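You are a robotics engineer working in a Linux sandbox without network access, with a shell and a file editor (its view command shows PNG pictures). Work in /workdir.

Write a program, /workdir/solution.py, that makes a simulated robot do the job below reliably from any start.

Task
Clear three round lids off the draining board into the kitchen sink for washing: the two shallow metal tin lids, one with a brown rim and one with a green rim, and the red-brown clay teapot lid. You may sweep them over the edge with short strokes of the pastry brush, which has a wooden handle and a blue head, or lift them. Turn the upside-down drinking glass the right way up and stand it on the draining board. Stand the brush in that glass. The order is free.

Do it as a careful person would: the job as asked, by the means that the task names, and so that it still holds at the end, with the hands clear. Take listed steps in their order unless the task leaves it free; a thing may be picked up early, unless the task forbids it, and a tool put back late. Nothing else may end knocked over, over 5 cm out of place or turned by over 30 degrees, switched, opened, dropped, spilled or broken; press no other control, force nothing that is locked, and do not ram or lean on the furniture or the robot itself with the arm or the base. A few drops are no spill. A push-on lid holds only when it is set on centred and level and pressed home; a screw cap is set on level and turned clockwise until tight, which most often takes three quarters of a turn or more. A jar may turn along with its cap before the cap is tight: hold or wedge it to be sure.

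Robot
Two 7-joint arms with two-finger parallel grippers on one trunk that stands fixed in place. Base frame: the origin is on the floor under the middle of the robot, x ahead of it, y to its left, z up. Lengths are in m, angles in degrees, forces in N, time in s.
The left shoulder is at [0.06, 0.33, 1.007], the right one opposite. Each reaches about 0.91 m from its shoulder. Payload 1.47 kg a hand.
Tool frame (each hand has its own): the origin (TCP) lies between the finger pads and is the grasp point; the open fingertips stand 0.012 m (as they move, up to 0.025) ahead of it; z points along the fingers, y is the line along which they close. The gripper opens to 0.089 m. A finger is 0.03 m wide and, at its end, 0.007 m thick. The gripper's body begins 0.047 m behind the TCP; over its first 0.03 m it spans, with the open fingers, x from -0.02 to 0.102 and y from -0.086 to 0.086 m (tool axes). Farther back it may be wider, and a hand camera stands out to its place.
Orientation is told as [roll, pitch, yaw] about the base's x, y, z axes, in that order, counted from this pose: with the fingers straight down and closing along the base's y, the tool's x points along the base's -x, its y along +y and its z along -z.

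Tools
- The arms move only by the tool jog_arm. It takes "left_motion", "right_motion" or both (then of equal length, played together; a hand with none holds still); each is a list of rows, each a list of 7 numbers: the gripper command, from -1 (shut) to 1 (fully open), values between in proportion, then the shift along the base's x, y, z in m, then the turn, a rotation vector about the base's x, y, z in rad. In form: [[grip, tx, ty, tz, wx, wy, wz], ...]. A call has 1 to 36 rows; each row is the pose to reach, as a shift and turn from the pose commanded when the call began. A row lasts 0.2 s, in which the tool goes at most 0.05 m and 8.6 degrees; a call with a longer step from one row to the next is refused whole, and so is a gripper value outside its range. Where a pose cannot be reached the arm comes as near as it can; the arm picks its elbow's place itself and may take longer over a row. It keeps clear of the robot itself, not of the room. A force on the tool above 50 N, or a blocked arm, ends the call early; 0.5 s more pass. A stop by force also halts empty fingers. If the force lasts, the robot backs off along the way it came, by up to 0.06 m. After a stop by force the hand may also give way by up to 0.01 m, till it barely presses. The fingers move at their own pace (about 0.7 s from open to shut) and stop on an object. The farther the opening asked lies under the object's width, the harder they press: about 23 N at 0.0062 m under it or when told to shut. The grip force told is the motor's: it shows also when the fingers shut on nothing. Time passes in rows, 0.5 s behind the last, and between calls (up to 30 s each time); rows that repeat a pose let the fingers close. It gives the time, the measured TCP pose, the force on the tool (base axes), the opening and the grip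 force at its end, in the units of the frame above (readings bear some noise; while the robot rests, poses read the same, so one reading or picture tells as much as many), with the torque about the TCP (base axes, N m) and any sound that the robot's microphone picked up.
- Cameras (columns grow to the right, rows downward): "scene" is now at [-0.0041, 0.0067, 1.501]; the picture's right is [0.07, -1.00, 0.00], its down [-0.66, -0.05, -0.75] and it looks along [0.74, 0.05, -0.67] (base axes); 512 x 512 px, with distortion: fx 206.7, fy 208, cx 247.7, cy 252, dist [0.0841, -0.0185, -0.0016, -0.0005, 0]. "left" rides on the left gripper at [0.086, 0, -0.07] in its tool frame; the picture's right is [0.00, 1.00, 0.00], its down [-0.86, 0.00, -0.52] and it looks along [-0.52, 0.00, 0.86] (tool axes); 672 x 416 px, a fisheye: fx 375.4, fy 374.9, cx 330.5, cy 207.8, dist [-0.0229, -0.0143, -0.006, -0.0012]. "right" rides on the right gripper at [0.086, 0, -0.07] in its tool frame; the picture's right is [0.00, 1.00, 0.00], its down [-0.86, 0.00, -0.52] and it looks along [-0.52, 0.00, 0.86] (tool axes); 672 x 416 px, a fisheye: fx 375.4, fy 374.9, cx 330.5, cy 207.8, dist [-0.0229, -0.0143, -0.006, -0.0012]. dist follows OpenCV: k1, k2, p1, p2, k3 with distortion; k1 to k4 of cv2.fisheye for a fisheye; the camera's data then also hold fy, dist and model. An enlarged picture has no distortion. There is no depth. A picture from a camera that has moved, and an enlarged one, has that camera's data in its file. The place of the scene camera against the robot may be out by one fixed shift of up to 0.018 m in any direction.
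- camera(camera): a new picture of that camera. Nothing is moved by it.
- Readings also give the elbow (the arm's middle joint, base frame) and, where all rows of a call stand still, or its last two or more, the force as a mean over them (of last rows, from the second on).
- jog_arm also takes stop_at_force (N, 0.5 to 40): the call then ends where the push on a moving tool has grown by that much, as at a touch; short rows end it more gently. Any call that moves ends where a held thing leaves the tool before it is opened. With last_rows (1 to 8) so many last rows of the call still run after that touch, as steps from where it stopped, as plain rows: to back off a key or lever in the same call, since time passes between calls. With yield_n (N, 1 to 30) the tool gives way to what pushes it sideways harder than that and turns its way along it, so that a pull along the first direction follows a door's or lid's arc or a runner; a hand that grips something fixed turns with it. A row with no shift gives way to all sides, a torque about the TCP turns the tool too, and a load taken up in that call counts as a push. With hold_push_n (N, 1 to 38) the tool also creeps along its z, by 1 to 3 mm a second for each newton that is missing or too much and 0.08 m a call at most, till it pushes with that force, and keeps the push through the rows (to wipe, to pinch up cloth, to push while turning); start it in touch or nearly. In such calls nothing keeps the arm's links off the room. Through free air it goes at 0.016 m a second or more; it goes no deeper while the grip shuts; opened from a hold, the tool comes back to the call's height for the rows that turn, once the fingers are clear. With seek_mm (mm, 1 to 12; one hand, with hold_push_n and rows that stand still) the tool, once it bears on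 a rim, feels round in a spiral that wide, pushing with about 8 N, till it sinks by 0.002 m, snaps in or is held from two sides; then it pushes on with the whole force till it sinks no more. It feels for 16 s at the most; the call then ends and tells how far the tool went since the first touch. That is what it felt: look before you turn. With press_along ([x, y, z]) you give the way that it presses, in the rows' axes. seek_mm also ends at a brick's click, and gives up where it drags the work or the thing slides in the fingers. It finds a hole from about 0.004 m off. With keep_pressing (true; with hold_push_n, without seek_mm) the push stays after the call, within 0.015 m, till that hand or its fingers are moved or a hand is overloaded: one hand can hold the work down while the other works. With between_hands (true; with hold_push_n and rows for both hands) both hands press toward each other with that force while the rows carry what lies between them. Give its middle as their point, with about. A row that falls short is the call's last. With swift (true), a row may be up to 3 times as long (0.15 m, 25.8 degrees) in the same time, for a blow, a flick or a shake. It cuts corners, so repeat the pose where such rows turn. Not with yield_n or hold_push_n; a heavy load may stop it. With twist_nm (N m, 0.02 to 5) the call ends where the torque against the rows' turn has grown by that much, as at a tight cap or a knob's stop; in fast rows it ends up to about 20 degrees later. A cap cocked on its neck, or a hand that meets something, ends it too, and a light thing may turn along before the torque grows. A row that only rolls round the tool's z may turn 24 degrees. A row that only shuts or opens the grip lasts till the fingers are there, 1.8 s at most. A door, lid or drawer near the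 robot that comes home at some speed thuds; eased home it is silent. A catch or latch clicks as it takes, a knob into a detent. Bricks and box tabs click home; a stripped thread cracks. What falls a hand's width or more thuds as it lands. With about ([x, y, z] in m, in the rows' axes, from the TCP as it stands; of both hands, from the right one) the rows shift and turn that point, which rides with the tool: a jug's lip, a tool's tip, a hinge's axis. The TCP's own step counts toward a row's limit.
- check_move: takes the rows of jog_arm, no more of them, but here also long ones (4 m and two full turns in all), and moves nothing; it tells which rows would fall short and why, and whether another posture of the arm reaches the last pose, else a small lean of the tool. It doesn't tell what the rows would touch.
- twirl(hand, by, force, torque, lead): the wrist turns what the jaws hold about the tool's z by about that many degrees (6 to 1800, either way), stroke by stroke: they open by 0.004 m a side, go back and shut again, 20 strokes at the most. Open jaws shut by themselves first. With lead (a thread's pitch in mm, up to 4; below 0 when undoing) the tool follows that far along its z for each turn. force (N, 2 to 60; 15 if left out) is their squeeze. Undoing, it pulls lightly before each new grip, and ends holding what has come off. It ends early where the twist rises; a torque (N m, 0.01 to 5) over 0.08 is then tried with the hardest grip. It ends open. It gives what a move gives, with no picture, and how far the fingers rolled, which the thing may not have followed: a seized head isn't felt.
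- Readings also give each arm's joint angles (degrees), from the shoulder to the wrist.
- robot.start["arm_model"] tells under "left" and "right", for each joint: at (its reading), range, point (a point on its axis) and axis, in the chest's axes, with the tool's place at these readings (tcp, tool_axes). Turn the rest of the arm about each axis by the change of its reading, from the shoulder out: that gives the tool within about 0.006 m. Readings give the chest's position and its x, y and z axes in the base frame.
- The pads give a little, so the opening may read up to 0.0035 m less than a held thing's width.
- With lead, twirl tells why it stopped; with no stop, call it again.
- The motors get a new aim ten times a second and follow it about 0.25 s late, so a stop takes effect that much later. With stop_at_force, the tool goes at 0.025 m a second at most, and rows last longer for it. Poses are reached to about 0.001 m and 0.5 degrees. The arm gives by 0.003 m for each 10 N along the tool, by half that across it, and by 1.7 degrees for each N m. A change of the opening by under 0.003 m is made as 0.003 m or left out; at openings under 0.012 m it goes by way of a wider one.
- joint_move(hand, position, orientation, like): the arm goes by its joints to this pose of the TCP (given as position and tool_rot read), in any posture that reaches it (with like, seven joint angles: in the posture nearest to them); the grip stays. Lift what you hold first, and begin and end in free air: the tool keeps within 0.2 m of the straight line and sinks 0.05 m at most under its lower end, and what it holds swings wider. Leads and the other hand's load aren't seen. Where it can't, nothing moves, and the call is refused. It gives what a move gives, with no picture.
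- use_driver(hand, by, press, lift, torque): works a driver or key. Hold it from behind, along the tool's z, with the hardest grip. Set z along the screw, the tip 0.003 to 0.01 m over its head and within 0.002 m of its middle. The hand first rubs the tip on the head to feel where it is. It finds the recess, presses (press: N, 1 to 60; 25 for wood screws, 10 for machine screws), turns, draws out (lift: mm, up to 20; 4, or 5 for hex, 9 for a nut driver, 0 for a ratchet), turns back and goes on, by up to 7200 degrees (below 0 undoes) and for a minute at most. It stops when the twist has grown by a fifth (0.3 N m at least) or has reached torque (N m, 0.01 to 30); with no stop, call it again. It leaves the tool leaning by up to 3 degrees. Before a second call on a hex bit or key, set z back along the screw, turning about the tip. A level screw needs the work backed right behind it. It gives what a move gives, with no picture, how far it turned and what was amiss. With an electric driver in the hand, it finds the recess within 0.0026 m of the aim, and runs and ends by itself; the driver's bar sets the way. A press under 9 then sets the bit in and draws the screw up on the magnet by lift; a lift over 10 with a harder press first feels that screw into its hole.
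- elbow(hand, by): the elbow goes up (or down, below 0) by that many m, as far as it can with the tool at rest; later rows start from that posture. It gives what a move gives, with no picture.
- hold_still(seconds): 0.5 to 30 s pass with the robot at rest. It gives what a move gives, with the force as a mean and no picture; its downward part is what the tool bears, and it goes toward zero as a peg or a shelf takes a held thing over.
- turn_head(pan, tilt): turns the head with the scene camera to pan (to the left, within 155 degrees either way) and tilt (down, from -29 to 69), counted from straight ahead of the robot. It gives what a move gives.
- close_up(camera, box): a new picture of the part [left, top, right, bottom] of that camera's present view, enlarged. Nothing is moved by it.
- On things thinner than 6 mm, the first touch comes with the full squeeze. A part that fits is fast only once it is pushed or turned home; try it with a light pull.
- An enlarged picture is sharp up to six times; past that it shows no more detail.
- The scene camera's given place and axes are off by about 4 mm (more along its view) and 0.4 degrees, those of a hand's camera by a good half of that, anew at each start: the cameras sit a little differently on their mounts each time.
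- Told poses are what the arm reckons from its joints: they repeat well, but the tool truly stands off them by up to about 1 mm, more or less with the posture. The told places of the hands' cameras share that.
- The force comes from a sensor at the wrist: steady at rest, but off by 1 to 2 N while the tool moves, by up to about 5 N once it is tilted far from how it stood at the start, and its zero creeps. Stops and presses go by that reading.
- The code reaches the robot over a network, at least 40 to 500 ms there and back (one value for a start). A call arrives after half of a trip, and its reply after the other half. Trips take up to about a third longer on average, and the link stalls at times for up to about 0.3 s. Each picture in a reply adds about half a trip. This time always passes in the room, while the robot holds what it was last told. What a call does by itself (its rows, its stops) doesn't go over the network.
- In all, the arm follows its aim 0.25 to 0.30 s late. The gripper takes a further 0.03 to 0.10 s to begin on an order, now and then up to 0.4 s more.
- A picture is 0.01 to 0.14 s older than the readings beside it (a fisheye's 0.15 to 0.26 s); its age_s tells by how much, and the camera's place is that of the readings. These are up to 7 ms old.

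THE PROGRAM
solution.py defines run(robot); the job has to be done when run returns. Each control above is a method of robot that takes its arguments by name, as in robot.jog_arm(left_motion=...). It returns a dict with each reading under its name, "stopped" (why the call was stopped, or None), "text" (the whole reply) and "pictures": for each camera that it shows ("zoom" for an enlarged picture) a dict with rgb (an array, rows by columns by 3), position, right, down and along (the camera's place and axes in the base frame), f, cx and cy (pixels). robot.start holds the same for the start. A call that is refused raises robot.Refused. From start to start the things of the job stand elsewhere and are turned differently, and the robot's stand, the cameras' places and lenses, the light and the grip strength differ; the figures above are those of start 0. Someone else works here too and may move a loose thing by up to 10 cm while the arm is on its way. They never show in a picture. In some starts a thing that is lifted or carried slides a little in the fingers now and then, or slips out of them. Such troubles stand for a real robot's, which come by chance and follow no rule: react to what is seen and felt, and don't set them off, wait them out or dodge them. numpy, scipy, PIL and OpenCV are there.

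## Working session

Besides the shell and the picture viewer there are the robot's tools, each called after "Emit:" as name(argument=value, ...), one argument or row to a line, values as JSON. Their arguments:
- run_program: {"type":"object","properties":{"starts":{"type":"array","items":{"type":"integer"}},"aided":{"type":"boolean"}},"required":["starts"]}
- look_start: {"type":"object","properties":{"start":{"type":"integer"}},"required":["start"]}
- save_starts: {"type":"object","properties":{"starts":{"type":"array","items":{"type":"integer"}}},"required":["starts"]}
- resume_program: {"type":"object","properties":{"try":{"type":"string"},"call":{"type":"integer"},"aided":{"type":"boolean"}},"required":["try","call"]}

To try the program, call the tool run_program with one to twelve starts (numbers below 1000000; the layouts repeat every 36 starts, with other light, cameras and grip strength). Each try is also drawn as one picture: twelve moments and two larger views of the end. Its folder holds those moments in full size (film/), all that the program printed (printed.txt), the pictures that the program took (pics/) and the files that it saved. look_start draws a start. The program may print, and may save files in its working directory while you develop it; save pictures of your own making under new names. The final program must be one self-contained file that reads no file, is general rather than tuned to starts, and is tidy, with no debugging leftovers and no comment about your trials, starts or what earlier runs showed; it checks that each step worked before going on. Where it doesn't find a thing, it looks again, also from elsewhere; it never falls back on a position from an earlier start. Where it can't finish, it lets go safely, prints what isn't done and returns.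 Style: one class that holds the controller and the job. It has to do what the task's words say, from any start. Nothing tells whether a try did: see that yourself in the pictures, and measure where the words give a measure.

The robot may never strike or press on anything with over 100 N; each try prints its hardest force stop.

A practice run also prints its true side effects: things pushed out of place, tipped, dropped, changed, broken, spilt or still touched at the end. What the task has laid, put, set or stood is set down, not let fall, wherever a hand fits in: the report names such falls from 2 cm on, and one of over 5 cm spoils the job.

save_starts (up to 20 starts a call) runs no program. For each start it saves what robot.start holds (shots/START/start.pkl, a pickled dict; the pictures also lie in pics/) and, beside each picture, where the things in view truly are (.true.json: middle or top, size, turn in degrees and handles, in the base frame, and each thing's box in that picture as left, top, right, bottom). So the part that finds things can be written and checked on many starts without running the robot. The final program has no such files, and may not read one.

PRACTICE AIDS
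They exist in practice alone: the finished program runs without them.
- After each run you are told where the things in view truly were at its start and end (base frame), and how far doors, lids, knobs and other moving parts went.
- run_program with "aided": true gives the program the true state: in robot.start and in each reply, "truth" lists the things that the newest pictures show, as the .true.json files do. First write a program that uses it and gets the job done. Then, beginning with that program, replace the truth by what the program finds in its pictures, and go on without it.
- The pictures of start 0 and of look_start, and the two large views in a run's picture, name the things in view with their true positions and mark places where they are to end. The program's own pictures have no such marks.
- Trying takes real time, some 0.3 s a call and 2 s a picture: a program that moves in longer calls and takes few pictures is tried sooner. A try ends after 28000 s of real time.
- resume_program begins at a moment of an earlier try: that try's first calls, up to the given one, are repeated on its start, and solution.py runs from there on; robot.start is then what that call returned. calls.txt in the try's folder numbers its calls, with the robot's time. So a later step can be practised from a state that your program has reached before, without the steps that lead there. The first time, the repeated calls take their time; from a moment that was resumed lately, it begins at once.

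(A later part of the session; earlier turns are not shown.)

View /workdir/tmp/m.png

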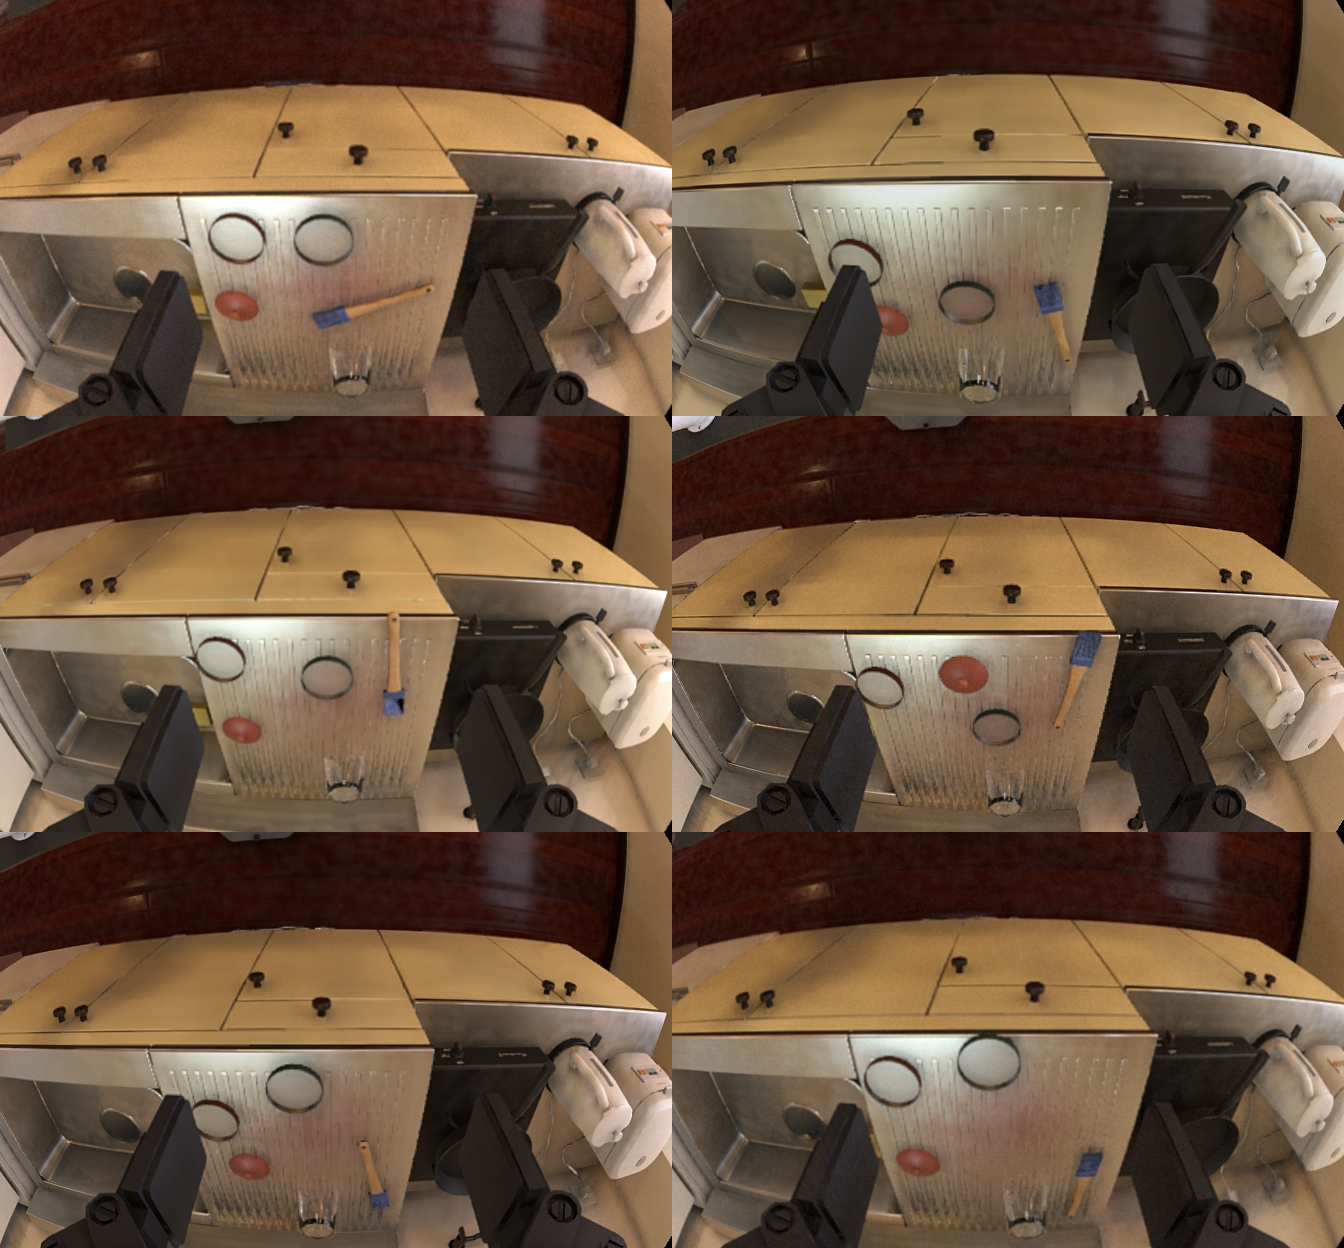

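View /workdir/tmp/m2.png

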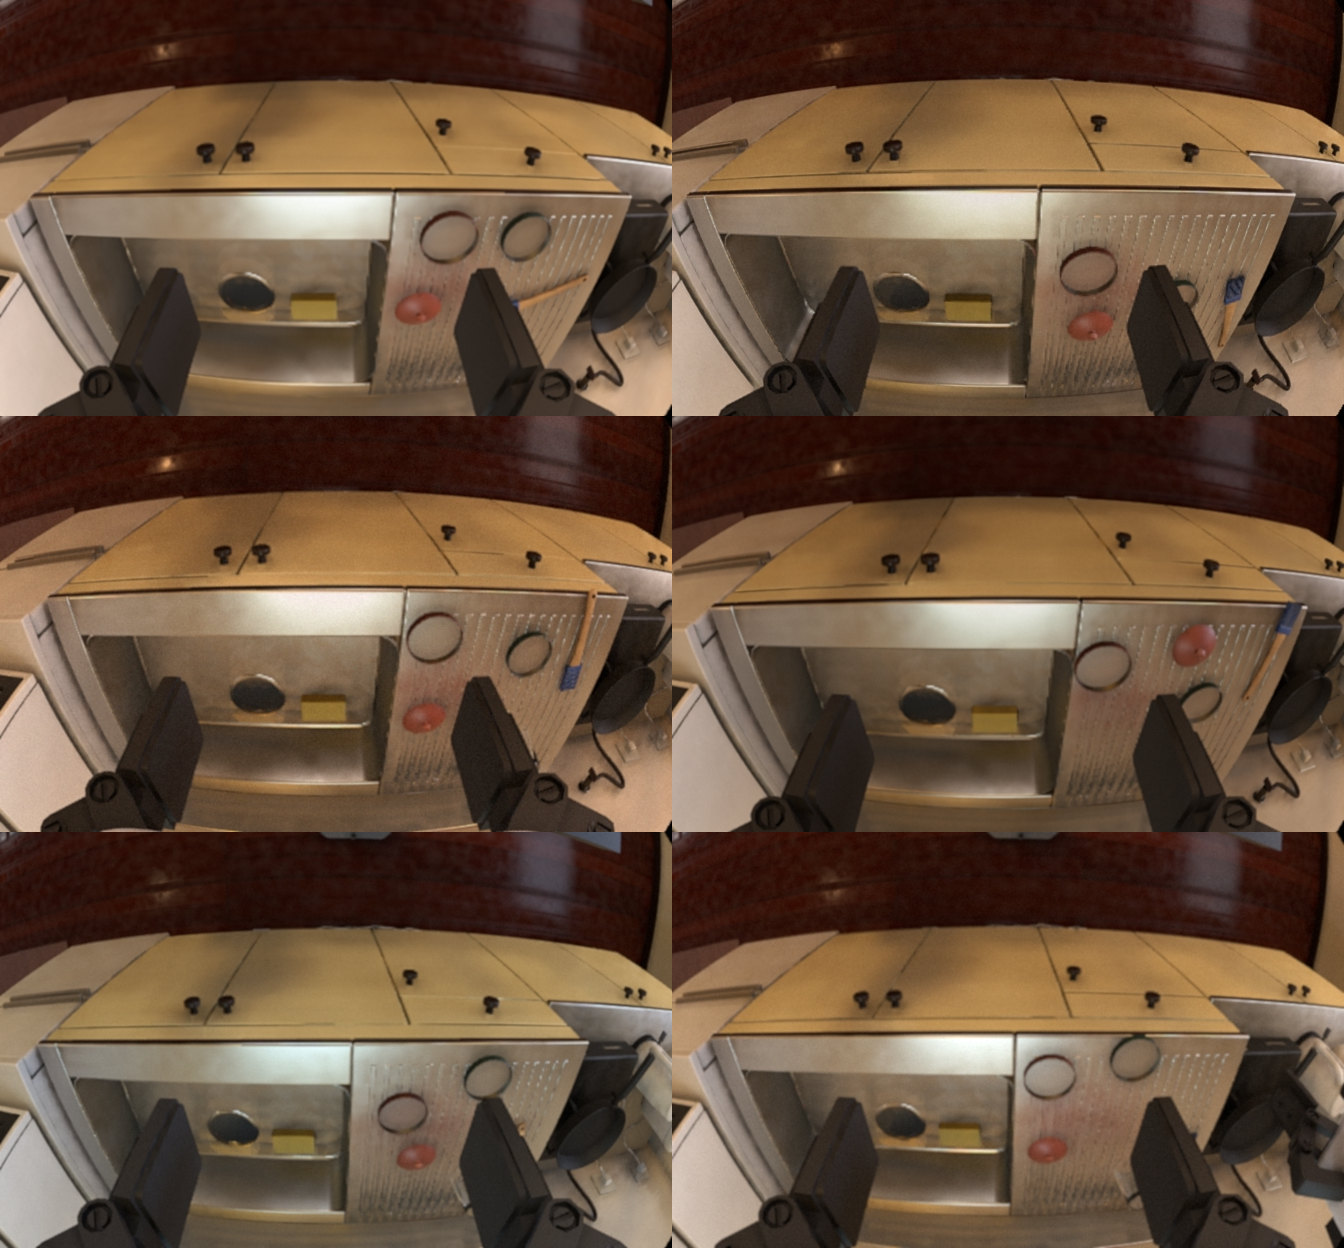

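```bash
cd /workdir; mkdir -p dev; cat > dev/kin.py <<'EOF'
import numpy as np, pickle
from scipy.spatial.transform import Rotation as Rot
from scipy.optimize import least_squares
R0=np.diag([-1.,1,-1])
class Arm:
    def __init__(s,m,chest=(0,0,1.007)):
        s.at=np.radians(m['at']); s.rng=np.radians(m['range']); s.pt=np.array(m['point'])+chest
        s.ax=np.array(m['axis']); s.ax/=np.linalg.norm(s.ax,axis=1)[:,None]
        s.tcp=np.array(m['tcp'])+chest; s.R=Rot.from_matrix(np.array(m['tool_axes']).T).as_matrix()
    def fk(s,q,full=False):
        R=np.eye(3);t=np.zeros(3);P=[];A=[]
        for i in range(7):
            P.append(R@s.pt[i]+t);A.append(R@s.ax[i])
            Ri=Rot.from_rotvec(s.ax[i]*(q[i]-s.at[i])).as_matrix()
            t=t+R@(s.pt[i]-Ri@s.pt[i]);R=R@Ri
        if full: return R@s.tcp+t,R@s.R,np.array(P),np.array(A)
        return R@s.tcp+t,R@s.R
    def ik(s,p,R,q0,margin=3,it=80):
        q=np.array(q0,float);lo=s.rng[:,0]+np.radians(margin);hi=s.rng[:,1]-np.radians(margin)
        for k in range(it):
            pp,RR,P,A=s.fk(q,True)
            e=np.r_[p-pp,0.25*Rot.from_matrix(R@RR.T).as_rotvec()]
            if np.linalg.norm(e)<2e-4: break
            J=np.r_[np.cross(A,pp-P).T,0.25*A.T]
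            for _ in range(3):
                dq=J.T@np.linalg.solve(J@J.T+1e-4*np.eye(6),e)
                bad=((q<=lo)&(dq<0))|((q>=hi)&(dq>0))
                if not bad.any():break
                J[:,bad]=0
            dq*=min(1,0.3/np.abs(dq).max())
            q=np.clip(q+dq,lo,hi)
        return q,np.linalg.norm(e)
d=pickle.load(open('/workdir/shots/0/start.pkl','rb'))
L=Arm(d['arm_model']['left']);Rr=Arm(d['arm_model']['right'])
def tool(z,x):
    z=np.array(z,float);z/=np.linalg.norm(z);x=np.array(x,float);x-=z*(x@z);x/=np.linalg.norm(x)
    return np.c_[x,np.cross(z,x),z]
if __name__=='__main__':
    np.set_printoptions(precision=3,suppress=True)
    for a in (L,Rr):
        p,R,P,A=a.fk(np.zeros(7),True);print(p,R,P,A,sep='\n')
EOF
python3 dev/kin.py
cat > solution.py <<'EOF'
import numpy as np, pickle
from scipy.spatial.transform import Rotation as Rot
R0=np.diag([-1.,1,-1])
def tool(z,x):
    z=np.array(z,float);z/=np.linalg.norm(z);x=np.array(x,float);x-=z*(x@z);x/=np.linalg.norm(x)
    return np.c_[x,np.cross(z,x),z]
class J:
    def __init__(s,r):
        s.r=r;s.last=r.start;s.g={'left':1,'right':1};s.n=0
    def pose(s,h):
        return np.array(s.last[h+'_position']),Rot.from_euler('xyz',s.last[h+'_tool_rot'],degrees=True).as_matrix()@R0
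    def move(s,h,p,R,**k):
        p0,Ra=s.pose(h);w=Rot.from_matrix(R@Ra.T).as_rotvec();d=np.array(p)-p0
        n=int(max(np.linalg.norm(d)/0.04,np.degrees(np.linalg.norm(w))/8))+1
        rows=[[s.g[h],*(d*(i+1)/n),*(w*(i+1)/n)] for i in range(n)]
        s.last=s.r.jog_arm(**{h+'_motion':[[float(v) for v in r] for r in rows]},**k)
        print(s.last['text']);print(list(s.last.keys()),list(s.last.get('pictures',{}).keys()))
    def snap(s,c,name):
        o=s.r.camera(camera=c);pickle.dump(o,open(name+'.pkl','wb'))
def run(robot):
    j=J(robot)
    j.move('left',[0.5,0.25,1.15],tool([0,0,-1],[0,-1,0]))
    j.move('left',[0.6,0.2,1.1],tool([0.3,0,-1],[1,-0.01,0]))
    j.snap('left','a')
    j.move('left',[0.75,0.2,1.05],tool([1,0,-1],[1,0,0]))
    j.snap('left','b')
    j.move('left',[0.72,0.155,0.96],tool([1,0,-0.35],[1,0,1]))
    j.snap('left','c')
    o=robot.close_up(camera='left',box=[200,20,460,280]);print(o['text'],{k:v for k,v in o['pictures']['zoom'].items() if k!='rgb'})
    j.move('right',[0.58,-0.28,1.05],tool([0,0,-1],[-1,0,0]))
    j.snap('right','d')
    j.move('left',[0.5,0.35,1.15],tool([0.3,0,-1],[1,0,0]))
    j.move('right',[0.62,0.0,0.97],tool([0,0,-1],[-1,0,0]))
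    j.snap('right','e')
    j.move('right',[0.5,-0.35,1.1],tool([0,0,-1],[-1,0,0]))
    j.snap('scene','f')
    o=robot.close_up(camera='scene',box=[160,180,300,320]);print(o['text'],{k:v for k,v in o['pictures']['zoom'].items() if k!='rgb'},o['pictures']['zoom']['rgb'].shape)
    o=robot.close_up(camera='scene',box=[160,100,440,320]);print(o['text'],{k:v for k,v in o['pictures']['zoom'].items() if k!='rgb'},o['pictures']['zoom']['rgb'].shape)
EOF
```

```text
[-0.041  0.33   1.889]
[[-1.  0.  0.]
 [-0. -1.  0.]
 [ 0.  0.  1.]]
[[ 0.06   0.33   1.007]
 [ 0.06   0.33   1.007]
 [ 0.06   0.33   1.3  ]
 [ 0.112  0.33   1.3  ]
 [ 0.035  0.33   1.643]
 [ 0.035  0.33   1.643]
 [-0.041  0.33   1.74 ]]
[[ 0.  0. -1.]
 [-0.  1.  0.]
 [-0.  0. -1.]
 [-0.  1. -0.]
 [-0. -0. -1.]
 [-0.  1. -0.]
 [-0. -0. -1.]]
[-0.041 -0.33   1.889]
[[-1.  0.  0.]
 [-0. -1. -0.]
 [ 0. -0.  1.]]
[[ 0.06  -0.33   1.007]
 [ 0.06  -0.33   1.007]
 [ 0.06  -0.33   1.3  ]
 [ 0.113 -0.33   1.3  ]
 [ 0.035 -0.33   1.643]
 [ 0.035 -0.33   1.643]
 [-0.041 -0.33   1.74 ]]
[[ 0.  0.  1.]
 [ 0.  1.  0.]
 [ 0. -0.  1.]
 [ 0.  1.  0.]
 [ 0. -0.  1.]
 [ 0.  1.  0.]
 [ 0. -0.  1.]]
```

Emit:
run_program(
  starts=[0],
  aided=true,
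)

```text
start 0: the program ran to its end; ended at 25 s after 17 calls; force stops 0; side effects: none; picture: runs/003_start0/film.png
truly, at the start (base frame, m): coffee bean tin lid middle [0.581, -0.021, 0.858], turned 58.0 degrees; kitchen sink middle [0.775, -0.37, 0.746], turned -90.0 degrees; ground coffee tin lid middle [0.576, 0.103, 0.858], turned -11.0 degrees; teapot lid middle [0.728, 0.042, 0.867], turned 120.0 degrees; drinking glass middle [0.83, 0.155, 0.902], turned -90.0 degrees; draining board top [0.66, 0.03, 0.852], turned -90.0 degrees; pastry brush middle [0.609, 0.285, 0.857], turned 158.0 degrees
truly, at the end (base frame, m): coffee bean tin lid middle [0.581, -0.021, 0.858], turned 58.0 degrees; kitchen sink middle [0.775, -0.37, 0.746], turned -90.0 degrees; ground coffee tin lid middle [0.576, 0.103, 0.858], turned -11.0 degrees; teapot lid middle [0.728, 0.042, 0.867], turned 120.0 degrees; drinking glass middle [0.861, 0.084, 0.902], turned -92.0 degrees; draining board top [0.66, 0.03, 0.852], turned -90.0 degrees; pastry brush middle [0.609, 0.285, 0.857], turned 158.0 degrees; gas stove knob middle [0.59, 0.412, 0.736], turned to 0.0 degrees (shut 0.0, open 150.0); frying pan middle [0.71, 0.495, 0.843], turned 170.0 degrees
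truly, parts that move: gas stove knob turns from 0 (shut) to 150 (open) degrees: 0 at the start, 0 to 0 on the way, 0 at the end; sink unit cutlery drawer slides from 0 (shut) to 389 (open) mm: 0 at the start, 0 to 0 on the way, 0 at the end; gas cock turns from 0 (shut) to 90 (open) degrees: 0 at the start, 0 to 0 on the way, 0 at the end
llow a turn about the tool's z of: [340.0, -30.0]
chest position: [-0.0002, 0.0, 1.007]
chest axes: [[1.0, 0.0, 0.0], [0.0, 1.0, 0.0], [0.0, 0.0, 1.0]]
head pan, tilt: [3.9, 41.7]
['stopped', 'text', 'time_s', 'left_position', 'left_tool_rot', 'left_wrist_force', 'left_ft_torque', 'left_gripper_width', 'left_grip_force', 'left_joint angles', 'left_elbow', 'right_position', 'right_tool_rot', 'right_wrist_force', 'right_ft_torque', 'right_gripper_width', 'right_grip_force', 'right_joint angles', 'right_elbow', "right joints allow a turn about the tool's z of", 'chest position', 'chest axes', 'head pan, tilt', 'truth', 'pictures'] []
time_s: 24.1
left_position: [0.5003, 0.3503, 1.1503]
left_tool_rot: [0.1, 16.8, 179.6]
left_wrist_force: [-0.2, -0.3, 0.2]
left_ft_torque: [0.05, -0.03, 0.01]
left_gripper_width: 0.0888
left_grip_force: 0.0
left_joint angles: [139.2, 23.1, -151.0, 111.3, 15.4, 72.9, -15.0]
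left_elbow: [0.0222, 0.2632, 1.2951]
right_position: [0.4999, -0.3488, 1.099]
right_tool_rot: [0.0, 0.0, 0.0]
right_wrist_force: [-0.1, 0.3, -0.2]
right_ft_torque: [-0.04, -0.02, -0.01]
right_gripper_width: 0.0888
right_grip_force: 0.1
right_joint angles: [52.3, -11.5, -48.7, 103.0, -8.7, 84.7, -175.1]
right_elbow: [0.076, -0.3731, 1.3009]
right joints allow a turn about the tool's z of: [350.0, 0.0]
chest position: [-0.0002, 0.0, 1.007]
chest axes: [[1.0, 0.0, 0.0], [0.0, 1.0, 0.0], [0.0, 0.0, 1.0]]
head pan, tilt: [3.9, 41.7]
['stopped', 'text', 'time_s', 'left_position', 'left_tool_rot', 'left_wrist_force', 'left_ft_torque', 'left_gripper_width', 'left_grip_force', 'left_joint angles', 'left_elbow', 'right_position', 'right_tool_rot', 'right_wrist_force', 'right_ft_torque', 'right_gripper_width', 'right_grip_force', 'right_joint angles', 'right_elbow', "right joints allow a turn about the tool's z of", 'chest position', 'chest axes', 'head pan, tilt', 'truth', 'pictures'] []
3.70 times; it has an f, cx and cy of its own {'position': array([-0.0041,  0.0067,  1.501 ]), 'right': array([ 0.0685, -0.9977,  0.    ]), 'down': array([-0.6637, -0.0456, -0.7466]), 'along': array([ 0.7449,  0.0511, -0.6652]), 'f': 764.2, 'cx': 319.4, 'cy': 262.6, 'age_s': 0.042} (512, 512, 3)
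1.91 times; it has an f, cx and cy of its own {'position': array([-0.0041,  0.0067,  1.501 ]), 'right': array([ 0.0685, -0.9977,  0.    ]), 'down': array([-0.6637, -0.0456, -0.7466]), 'along': array([ 0.7449,  0.0511, -0.6652]), 'f': 394.4, 'cx': 164.2, 'cy': 330.2, 'age_s': 0.034} (512, 512, 3)
```

```bash
cd /workdir; ls -R runs/003_start0 | head -60; cat runs/003_start0/calls.txt; head -60 runs/003_start0/printed.txt
```

```text
runs/003_start0:
a.pkl
b.pkl
c.pkl
calls.txt
d.pkl
e.pkl
f.pkl
film
film.png
pics
printed.txt
solution.py

runs/003_start0/film:
00_0s.png
01_0s.png
02_6s.png
03_6s.png
04_14s.png
05_14s.png
06_20s.png
07_20s.png
08_24s.png
09_24s.png
10_25s.png
11_25s.png

runs/003_start0/pics:
000_left.json
000_left.png
000_right.json
000_right.png
000_scene.json
000_scene.png
004_left.json
004_left.png
006_left.json
006_left.png
008_left.json
008_left.png
009_zoom.json
009_zoom.png
012_right.json
012_right.png
016_right.json
016_right.png
018_scene.json
018_scene.png
019_zoom.json
019_zoom.png
020_zoom.json
020_zoom.png
1 3.0 s jog_arm
2 6.2 s jog_arm
3 6.3 s camera
4 8.0 s jog_arm
5 8.1 s camera
6 9.8 s jog_arm
7 9.9 s camera
8 10.0 s close_up
9 13.7 s jog_arm
10 13.8 s camera
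11 17.2 s jog_arm
12 20.2 s jog_arm
13 20.4 s camera
14 24.1 s jog_arm
15 24.2 s camera
16 24.4 s close_up
17 24.6 s close_up
time_s: 3.0
left_position: [0.4999, 0.2506, 1.15]
left_tool_rot: [0.2, -0.1, 89.9]
left_wrist_force: [0.0, -0.2, 0.2]
left_ft_torque: [0.04, 0.0, 0.0]
left_gripper_width: 0.0888
left_grip_force: 0.0
left_joint angles: [41.7, -4.2, -29.6, 90.8, -2.1, 93.1, -78.1]
left_elbow: [0.0952, 0.334, 1.3031]
right_position: [0.3085, -0.0861, 1.2711]
right_tool_rot: [0.0, 0.0, 0.0]
right_wrist_force: [0.0, 0.2, -0.3]
right_ft_torque: [-0.04, 0.0, -0.01]
right_gripper_width: 0.0888
right_grip_force: 0.0
right_joint angles: [38.8, -11.5, 4.4, 76.7, 0.9, 114.7, -136.5]
right_elbow: [0.052, -0.3312, 1.3051]
left joints allow a turn about the tool's z of: [100.0, -250.0]
chest position: [-0.0002, 0.0, 1.007]
chest axes: [[1.0, 0.0, 0.0], [0.0, 1.0, 0.0], [0.0, 0.0, 1.0]]
head pan, tilt: [3.9, 41.7]
['stopped', 'text', 'time_s', 'left_position', 'left_tool_rot', 'left_wrist_force', 'left_ft_torque', 'left_gripper_width', 'left_grip_force', 'left_joint angles', 'left_elbow', 'right_position', 'right_tool_rot', 'right_wrist_force', 'right_ft_torque', 'right_gripper_width', 'right_grip_force', 'right_joint angles', 'right_elbow', "left joints allow a turn about the tool's z of", 'chest position', 'chest axes', 'head pan, tilt', 'truth', 'pictures'] []
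time_s: 6.2
left_position: [0.6003, 0.1997, 1.0996]
left_tool_rot: [-0.3, 16.9, 179.6]
left_wrist_force: [-0.2, -0.3, -0.1]
left_ft_torque: [0.04, -0.04, 0.01]
left_gripper_width: 0.0888
left_grip_force: 0.1
left_joint angles: [39.1, 2.2, -24.4, 98.0, -3.9, 63.8, 15.7]
left_elbow: [0.12, 0.3101, 1.2981]
right_position: [0.3086, -0.0861, 1.2711]
right_tool_rot: [0.0, 0.0, 0.0]
right_wrist_force: [0.2, -0.1, -0.3]
right_ft_torque: [0.01, 0.03, 0.0]
right_gripper_width: 0.0888
right_grip_force: 0.1
right_joint angles: [38.8, -11.4, 4.4, 76.7, 0.9, 114.7, -136.5]
right_elbow: [0.052, -0.3312, 1.3051]
left joints allow a turn about the tool's z of: [190.0, -160.0]
chest position: [-0.0001, 0.0, 1.007]
chest axes: [[1.0, 0.0, -0.0001], [0.0, 1.0, 0.0], [0.0001, 0.0, 1.0]]
head pan, tilt: [3.9, 41.7]
['stopped', 'text', 'time_s', 'left_position', 'left_tool_rot', 'left_wrist_force', 'left_ft_torque', 'left_gripper_width', 'left_grip_force', 'left_joint angles', 'left_elbow', 'right_position', 'right_tool_rot', 'right_wrist_force', 'right_ft_torque', 'right_gripper_width', 'right_grip_force', 'right_joint angles', 'right_elbow', "left joints allow a turn about the tool's z of", 'chest position', 'chest axes', 'head pan, tilt', 'truth', 'pictures'] []
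time_s: 8.0
left_position: [0.7492, 0.2004, 1.0501]
left_tool_rot: [-0.3, 44.9, 179.7]
left_wrist_force: [-1.2, -0.9, -0.1]
left_ft_torque: [0.1, -0.15, 0.09]
left_gripper_width: 0.0888
left_grip_force: 0.2
left_joint angles: [38.3, 19.7, -29.7, 101.3, -1.0, 17.4, 14.6]
left_elbow: [0.1869, 0.2628, 1.2679]
right_position: [0.3086, -0.0861, 1.2711]
right_tool_rot: [0.0, 0.0, 0.0]
right_wrist_force: [0.0, 0.3, -0.2]
right_ft_torque: [-0.05, 0.0, -0.01]
right_gripper_width: 0.0888
right_grip_force: 0.0
right_joint angles: [38.8, -11.5, 4.4, 76.7, 0.9, 114.7, -136.5]
```

View /workdir/runs/003_start0/film.png

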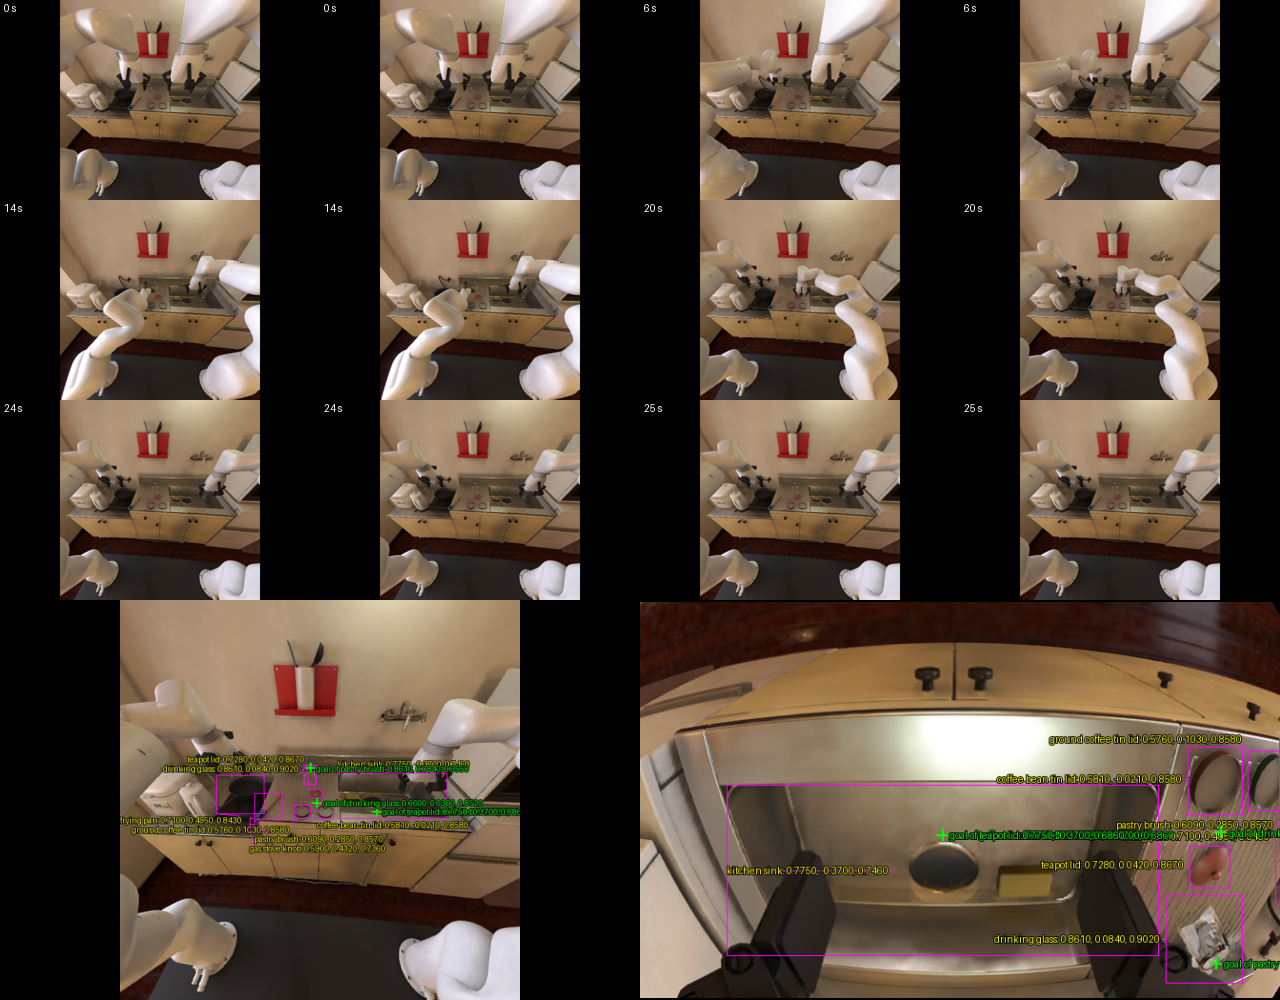

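```bash
cd /workdir; cat > dev/mont.py <<'EOF'
import sys
from PIL import Image, ImageDraw
def mont(files,out,cols=2,scale=1.0):
    ims=[Image.open(f).convert('RGB') for f in files]
    ims=[m.resize((int(m.width*scale),int(m.height*scale)),Image.LANCZOS) for m in ims]
    W=max(m.width for m in ims);H=max(m.height for m in ims)
    o=Image.new('RGB',(W*cols,H*((len(ims)+cols-1)//cols)))
    for i,m in enumerate(ims):
        ImageDraw.Draw(m).text((3,3),'/'.join(files[i].split('/')[-3:]),fill=(255,255,0))
        o.paste(m,((i%cols)*W,(i//cols)*H))
    o.save(out)
if __name__=='__main__':
    mont(sys.argv[3:],'/workdir/tmp/m.png',int(sys.argv[1]),float(sys.argv[2]))
EOF
P=runs/003_start0/pics; python3 dev/mont.py 2 1 $P/004_left.png $P/006_left.png $P/008_left.png $P/009_zoom.png $P/012_right.png $P/016_right.png; cp tmp/m.png tmp/m2.png;  python3 dev/mont.py 2 1.3 $P/019_zoom.png $P/020_zoom.png; python3 -c "
import pickle
for n in 'abcdef':
    o=pickle.load(open(f'runs/003_start0/{n}.pkl','rb'))
    print(n,list(o.keys()),[ (t['name'],t.get('centre')) for t in (o['truth']['things'] if isinstance(o['truth'],dict) else o['truth']) if 'glass' in t['name']])
print(o['truth'])
"; grep -E "^(left|right)_(position|joint|elbow)" runs/003_start0/printed.txt | sed -n '19,45p'
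```

```text
a ['stopped', 'text', 'taken', 'truth', 'pictures'] [('drinking glass', [0.83, 0.155, 0.902])]
b ['stopped', 'text', 'taken', 'truth', 'pictures'] [('drinking glass', [0.83, 0.155, 0.902])]
c ['stopped', 'text', 'taken', 'truth', 'pictures'] [('drinking glass', [0.861, 0.084, 0.902])]
d ['stopped', 'text', 'taken', 'truth', 'pictures'] [('drinking glass', [0.861, 0.084, 0.902])]
e ['stopped', 'text', 'taken', 'truth', 'pictures'] [('drinking glass', [0.861, 0.084, 0.902])]
f ['stopped', 'text', 'taken', 'truth', 'pictures'] [('drinking glass', [0.861, 0.084, 0.902])]
[{'name': 'coffee bean tin lid', 'centre': [0.581, -0.021, 0.858], 'size': [0.085, 0.085, 0.012], 'yaw': 58.0, 'tilt': 0, 'foot_top_z': [0.852, 0.864]}, {'name': 'kitchen sink', 'centre': [0.775, -0.37, 0.746], 'size': [0.544, 0.374, 0.199], 'yaw': -90.0, 'tilt': 0, 'foot_top_z': [0.646, 0.845]}, {'name': 'ground coffee tin lid', 'centre': [0.576, 0.103, 0.858], 'size': [0.085, 0.085, 0.012], 'yaw': -11.0, 'tilt': 0, 'foot_top_z': [0.852, 0.864]}, {'name': 'teapot lid', 'centre': [0.728, 0.042, 0.867], 'size': [0.078, 0.078, 0.03], 'yaw': 120.0, 'tilt': 0, 'foot_top_z': [0.852, 0.882]}, {'name': 'drinking glass', 'centre': [0.861, 0.084, 0.902], 'size': [0.082, 0.078, 0.1], 'yaw': -92.0, 'tilt': 180, 'foot_top_z': [0.852, 0.952]}, {'name': 'draining board', 'top': [0.66, 0.03, 0.852], 'size': [0.2, 0.2], 'yaw': -90.0}, {'name': 'pastry brush', 'centre': [0.609, 0.285, 0.857], 'size': [0.206, 0.036, 0.011], 'yaw': 158.0, 'tilt': 4, 'foot_top_z': [0.85, 0.864], 'handles': [[0.645, 0.27, 0.857]]}, {'name': 'gas stove knob', 'centre': [0.59, 0.412, 0.736], 'handles': [[0.584, 0.412, 0.736]], 'moves': 'turns', 'axis': [1.0, 0.0, 0.0], 'pivot': [0.6, 0.412, 0.736], 'now': 0.0, 'shut_open': [0.0, 150.0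]}, {'name': 'frying pan', 'centre': [0.71, 0.495, 0.843], 'size': [0.362, 0.21, 0.074], 'yaw': 170.0, 'tilt': 0, 'foot_top_z': [0.806, 0.88], 'handles': [[0.59, 0.516, 0.862]]}]
left_position: [0.7206, 0.154, 0.9602]
left_joint angles: [67.0, 45.9, -56.7, 120.7, 6.8, -32.8, 35.9]
left_elbow: [0.1899, 0.135, 1.1898]
right_position: [0.3085, -0.0862, 1.2711]
right_joint angles: [38.8, -11.4, 4.4, 76.7, 0.9, 114.7, -136.5]
right_elbow: [0.052, -0.3312, 1.3051]
left_position: [0.7205, 0.1544, 0.9603]
left_joint angles: [67.0, 45.9, -56.7, 120.7, 6.9, -32.8, 35.9]
left_elbow: [0.1899, 0.135, 1.1898]
right_position: [0.5796, -0.2791, 1.0504]
right_joint angles: [12.8, 8.5, -7.9, 93.0, 1.2, 78.5, -175.3]
right_elbow: [0.154, -0.3161, 1.2889]
left_position: [0.5003, 0.3503, 1.1501]
left_joint angles: [139.3, 23.0, -151.0, 111.3, 15.3, 72.9, -15.0]
left_elbow: [0.022, 0.2639, 1.295]
right_position: [0.5796, -0.2791, 1.0508]
right_joint angles: [12.8, 8.5, -7.9, 92.9, 1.2, 78.6, -175.3]
right_elbow: [0.154, -0.3161, 1.2889]
left_position: [0.5003, 0.3503, 1.1503]
left_joint angles: [139.3, 23.1, -151.0, 111.3, 15.3, 72.9, -15.0]
left_elbow: [0.0222, 0.2632, 1.2951]
right_position: [0.6211, -0.0012, 0.9704]
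right_joint angles: [28.8, 38.5, 2.7, 62.1, -1.7, 79.4, -148.8]
right_elbow: [0.2549, -0.2201, 1.2039]
left_position: [0.5003, 0.3503, 1.1503]
left_joint angles: [139.2, 23.1, -151.0, 111.3, 15.4, 72.9, -15.0]
left_elbow: [0.0222, 0.2632, 1.2951]
```

View /workdir/tmp/m2.png

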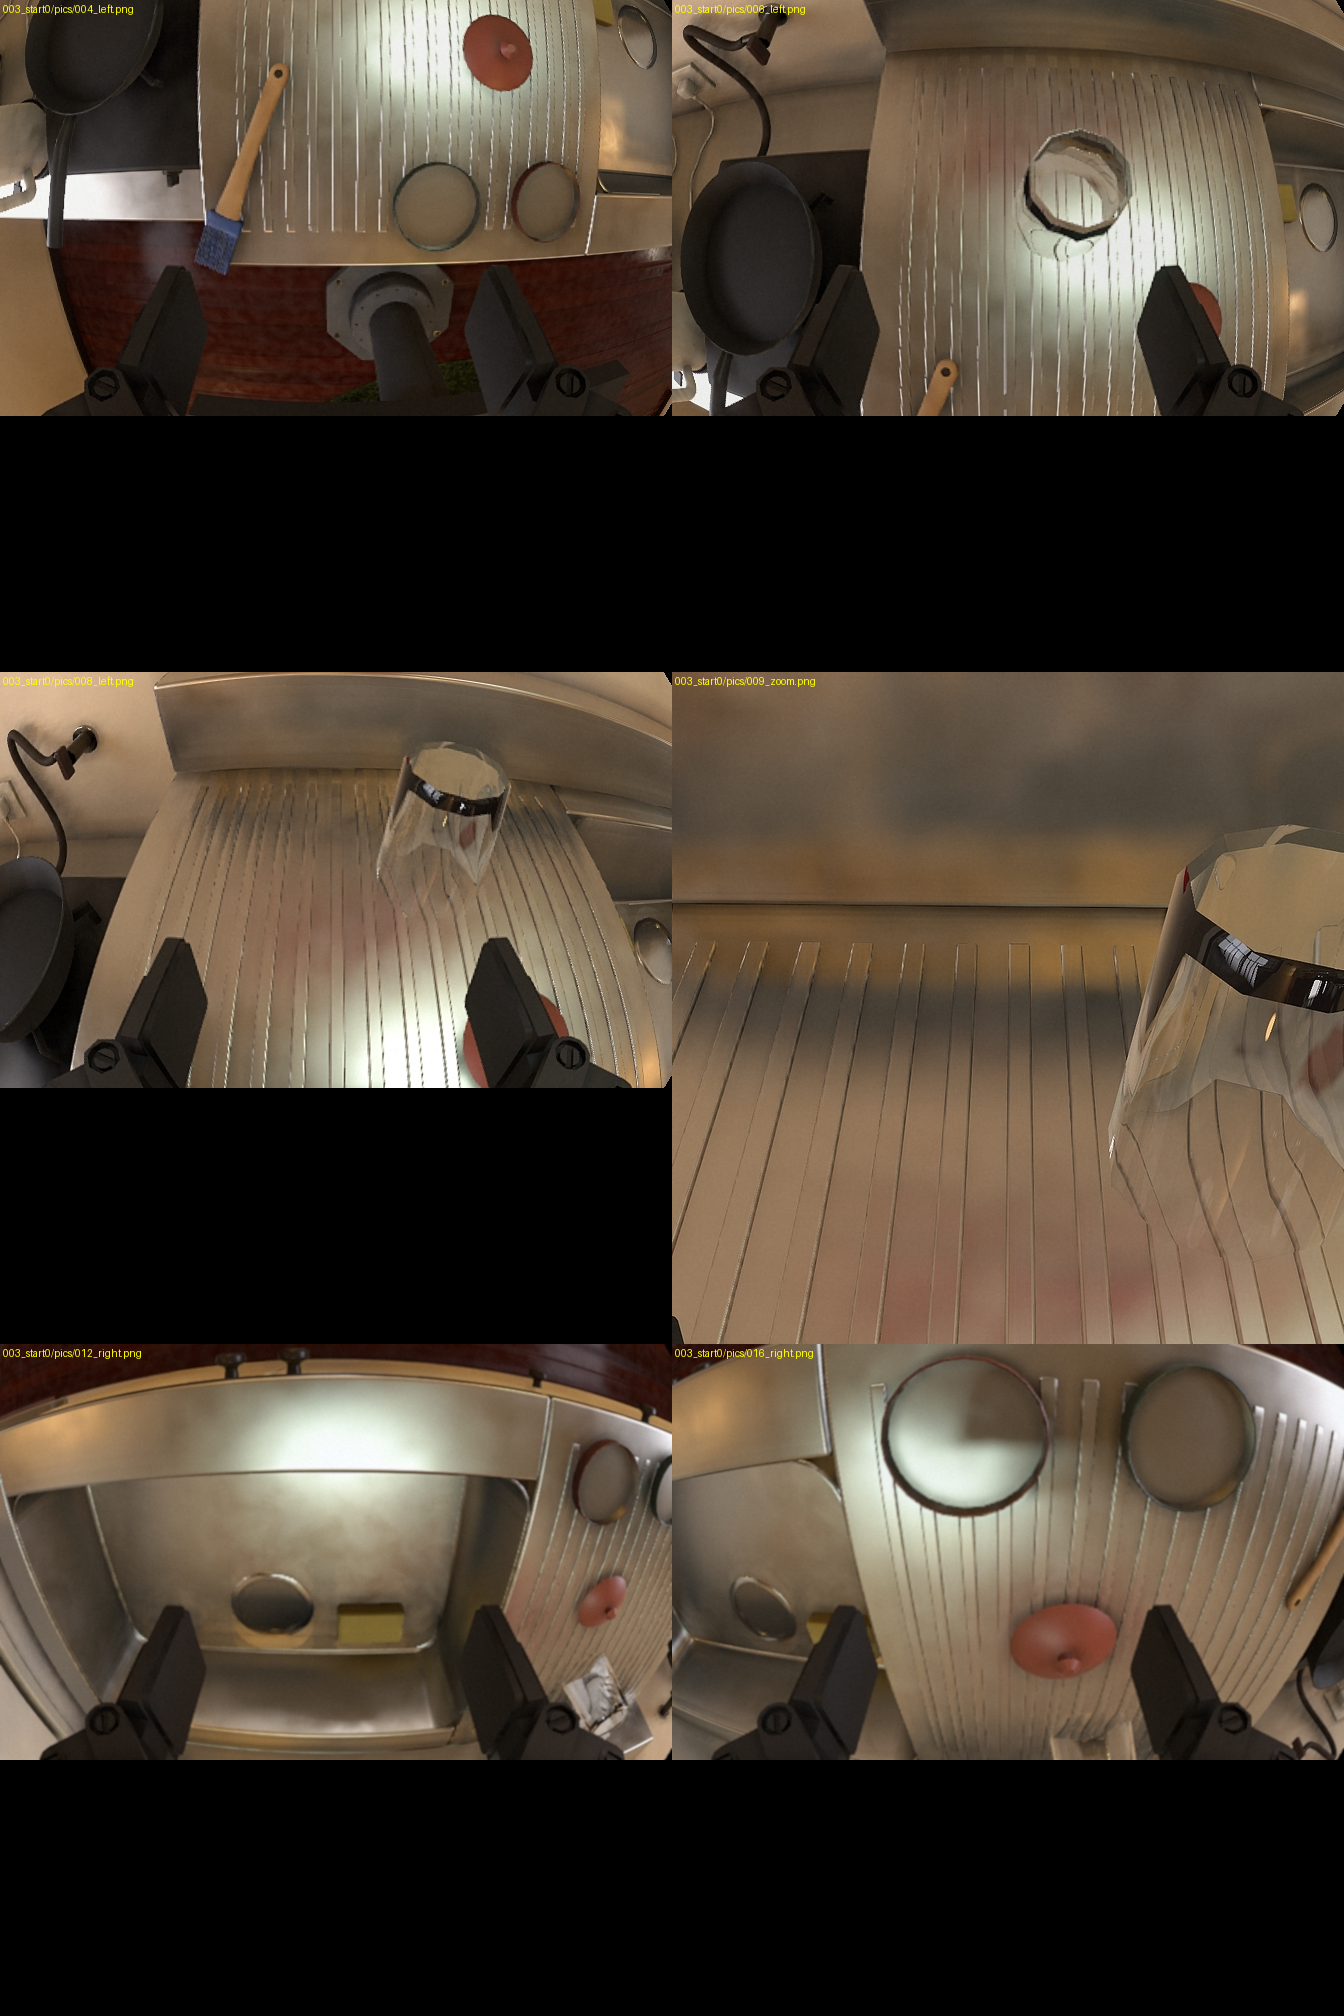

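View /workdir/tmp/m.png

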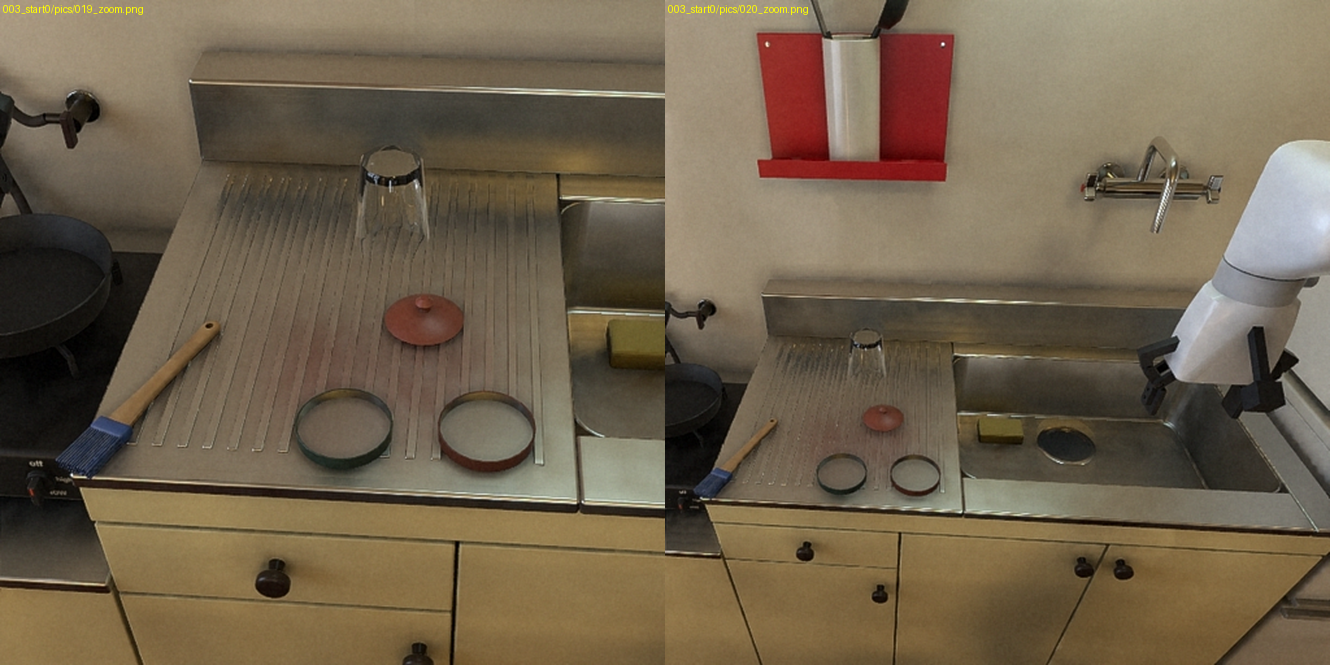

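```bash
cd /workdir; cat > dev/cam.py <<'EOF'
import numpy as np, cv2, json
from PIL import Image
def load(path):
    c=json.load(open(path.replace('.png','.json')));c['rgb']=np.array(Image.open(path).convert('RGB'));return c
class View:
    def __init__(s,p):
        s.rgb=p['rgb'];s.o=np.array(p['position'],float);s.A=np.array([p['right'],p['down'],p['along']],float)
        s.f=np.array([p['f'],p.get('fy',p['f'])]);s.c=np.array([p['cx'],p['cy']]);s.model=p.get('model');s.k=np.array(p.get('dist',[]),float)
    def project(s,P):
        q=(np.asarray(P,float)-s.o)@s.A.T
        if s.model=='fisheye':
            r=np.hypot(q[...,0],q[...,1])+1e-12;t=np.arctan2(r,q[...,2]);k=s.k
            u=q[...,:2]*(t*(1+t*t*(k[0]+t*t*(k[1]+t*t*(k[2]+t*t*k[3]))))/r)[...,None]
        else:
            u=q[...,:2]/q[...,2:]
            if s.model=='radial':
                k1,k2,p1,p2,k3=s.k;x,y=u[...,0],u[...,1];r=x*x+y*y;g=1+r*(k1+r*(k2+r*k3))
                u=np.stack([x*g+2*p1*x*y+p2*(r+2*x*x),y*g+p1*(r+2*y*y)+2*p2*x*y],-1)
        return u*s.f+s.c
    def ray(s,px):
        u=((np.asarray(px,float)-s.c)/s.f).reshape(-1,1,2)
        if s.model=='fisheye': u=cv2.fisheye.undistortPoints(u,np.eye(3),s.k)
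        elif s.model=='radial': u=cv2.undistortPoints(u,np.eye(3),s.k)
        d=np.c_[u.reshape(-1,2),np.ones(len(u))]@s.A
        return (d/np.linalg.norm(d,axis=1)[:,None]).reshape(np.shape(px)[:-1]+(3,))
    def hit(s,px,z):
        d=s.ray(px);return s.o+d*((z-s.o[2])/d[...,2])[...,None]
    def ortho(s,x0,x1,y0,y1,z,res=0.001):
        xs=np.arange(x1,x0,-res);ys=np.arange(y1,y0,-res)
        P=np.stack(np.broadcast_arrays(xs[:,None],ys[None,:],z),-1);u=s.project(P).astype(np.float32)
        return cv2.remap(s.rgb,u[...,0],u[...,1],cv2.INTER_LINEAR)
def grid(im,x0,x1,y0,y1,res,step=0.05):
    im=im.copy()
    for x in np.arange(np.ceil(x0/step)*step,x1,step):
        r=int(round((x1-x)/res));im[r:r+1,::6]=(0,255,255);cv2.putText(im,f'{x:.2f}',(2,r-2),0,0.35,(255,255,0))
    for y in np.arange(np.ceil(y0/step)*step,y1,step):
        c=int(round((y1-y)/res));im[::6,c:c+1]=(0,255,255);cv2.putText(im,f'{y:.2f}',(c+2,10),0,0.35,(255,255,0))
    return im
EOF
python3 -c "
import sys;sys.path.insert(0,'dev')
from cam import *
P='runs/003_start0/pics/'
a=[]
for f,z in (('004_left',.852),('006_left',.852)):
    v=View(load(P+f+'.png'));a.append(grid(v.ortho(.45,1.05,-.2,.45,z),.45,1.05,-.2,.45,.001))
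b=[]
for f,z in (('012_right',.85),('012_right',.652)):
    v=View(load(P+f+'.png'));b.append(grid(v.ortho(.45,1.05,-.68,-.03,z),.45,1.05,-.68,-.03,.001))
a=np.hstack(a);b=np.hstack(b);w=min(a.shape[1],b.shape[1])
Image.fromarray(np.vstack([a[:,:w],b[:,:w]])).save('tmp/m.png')
"
```

```text
(no output)
```

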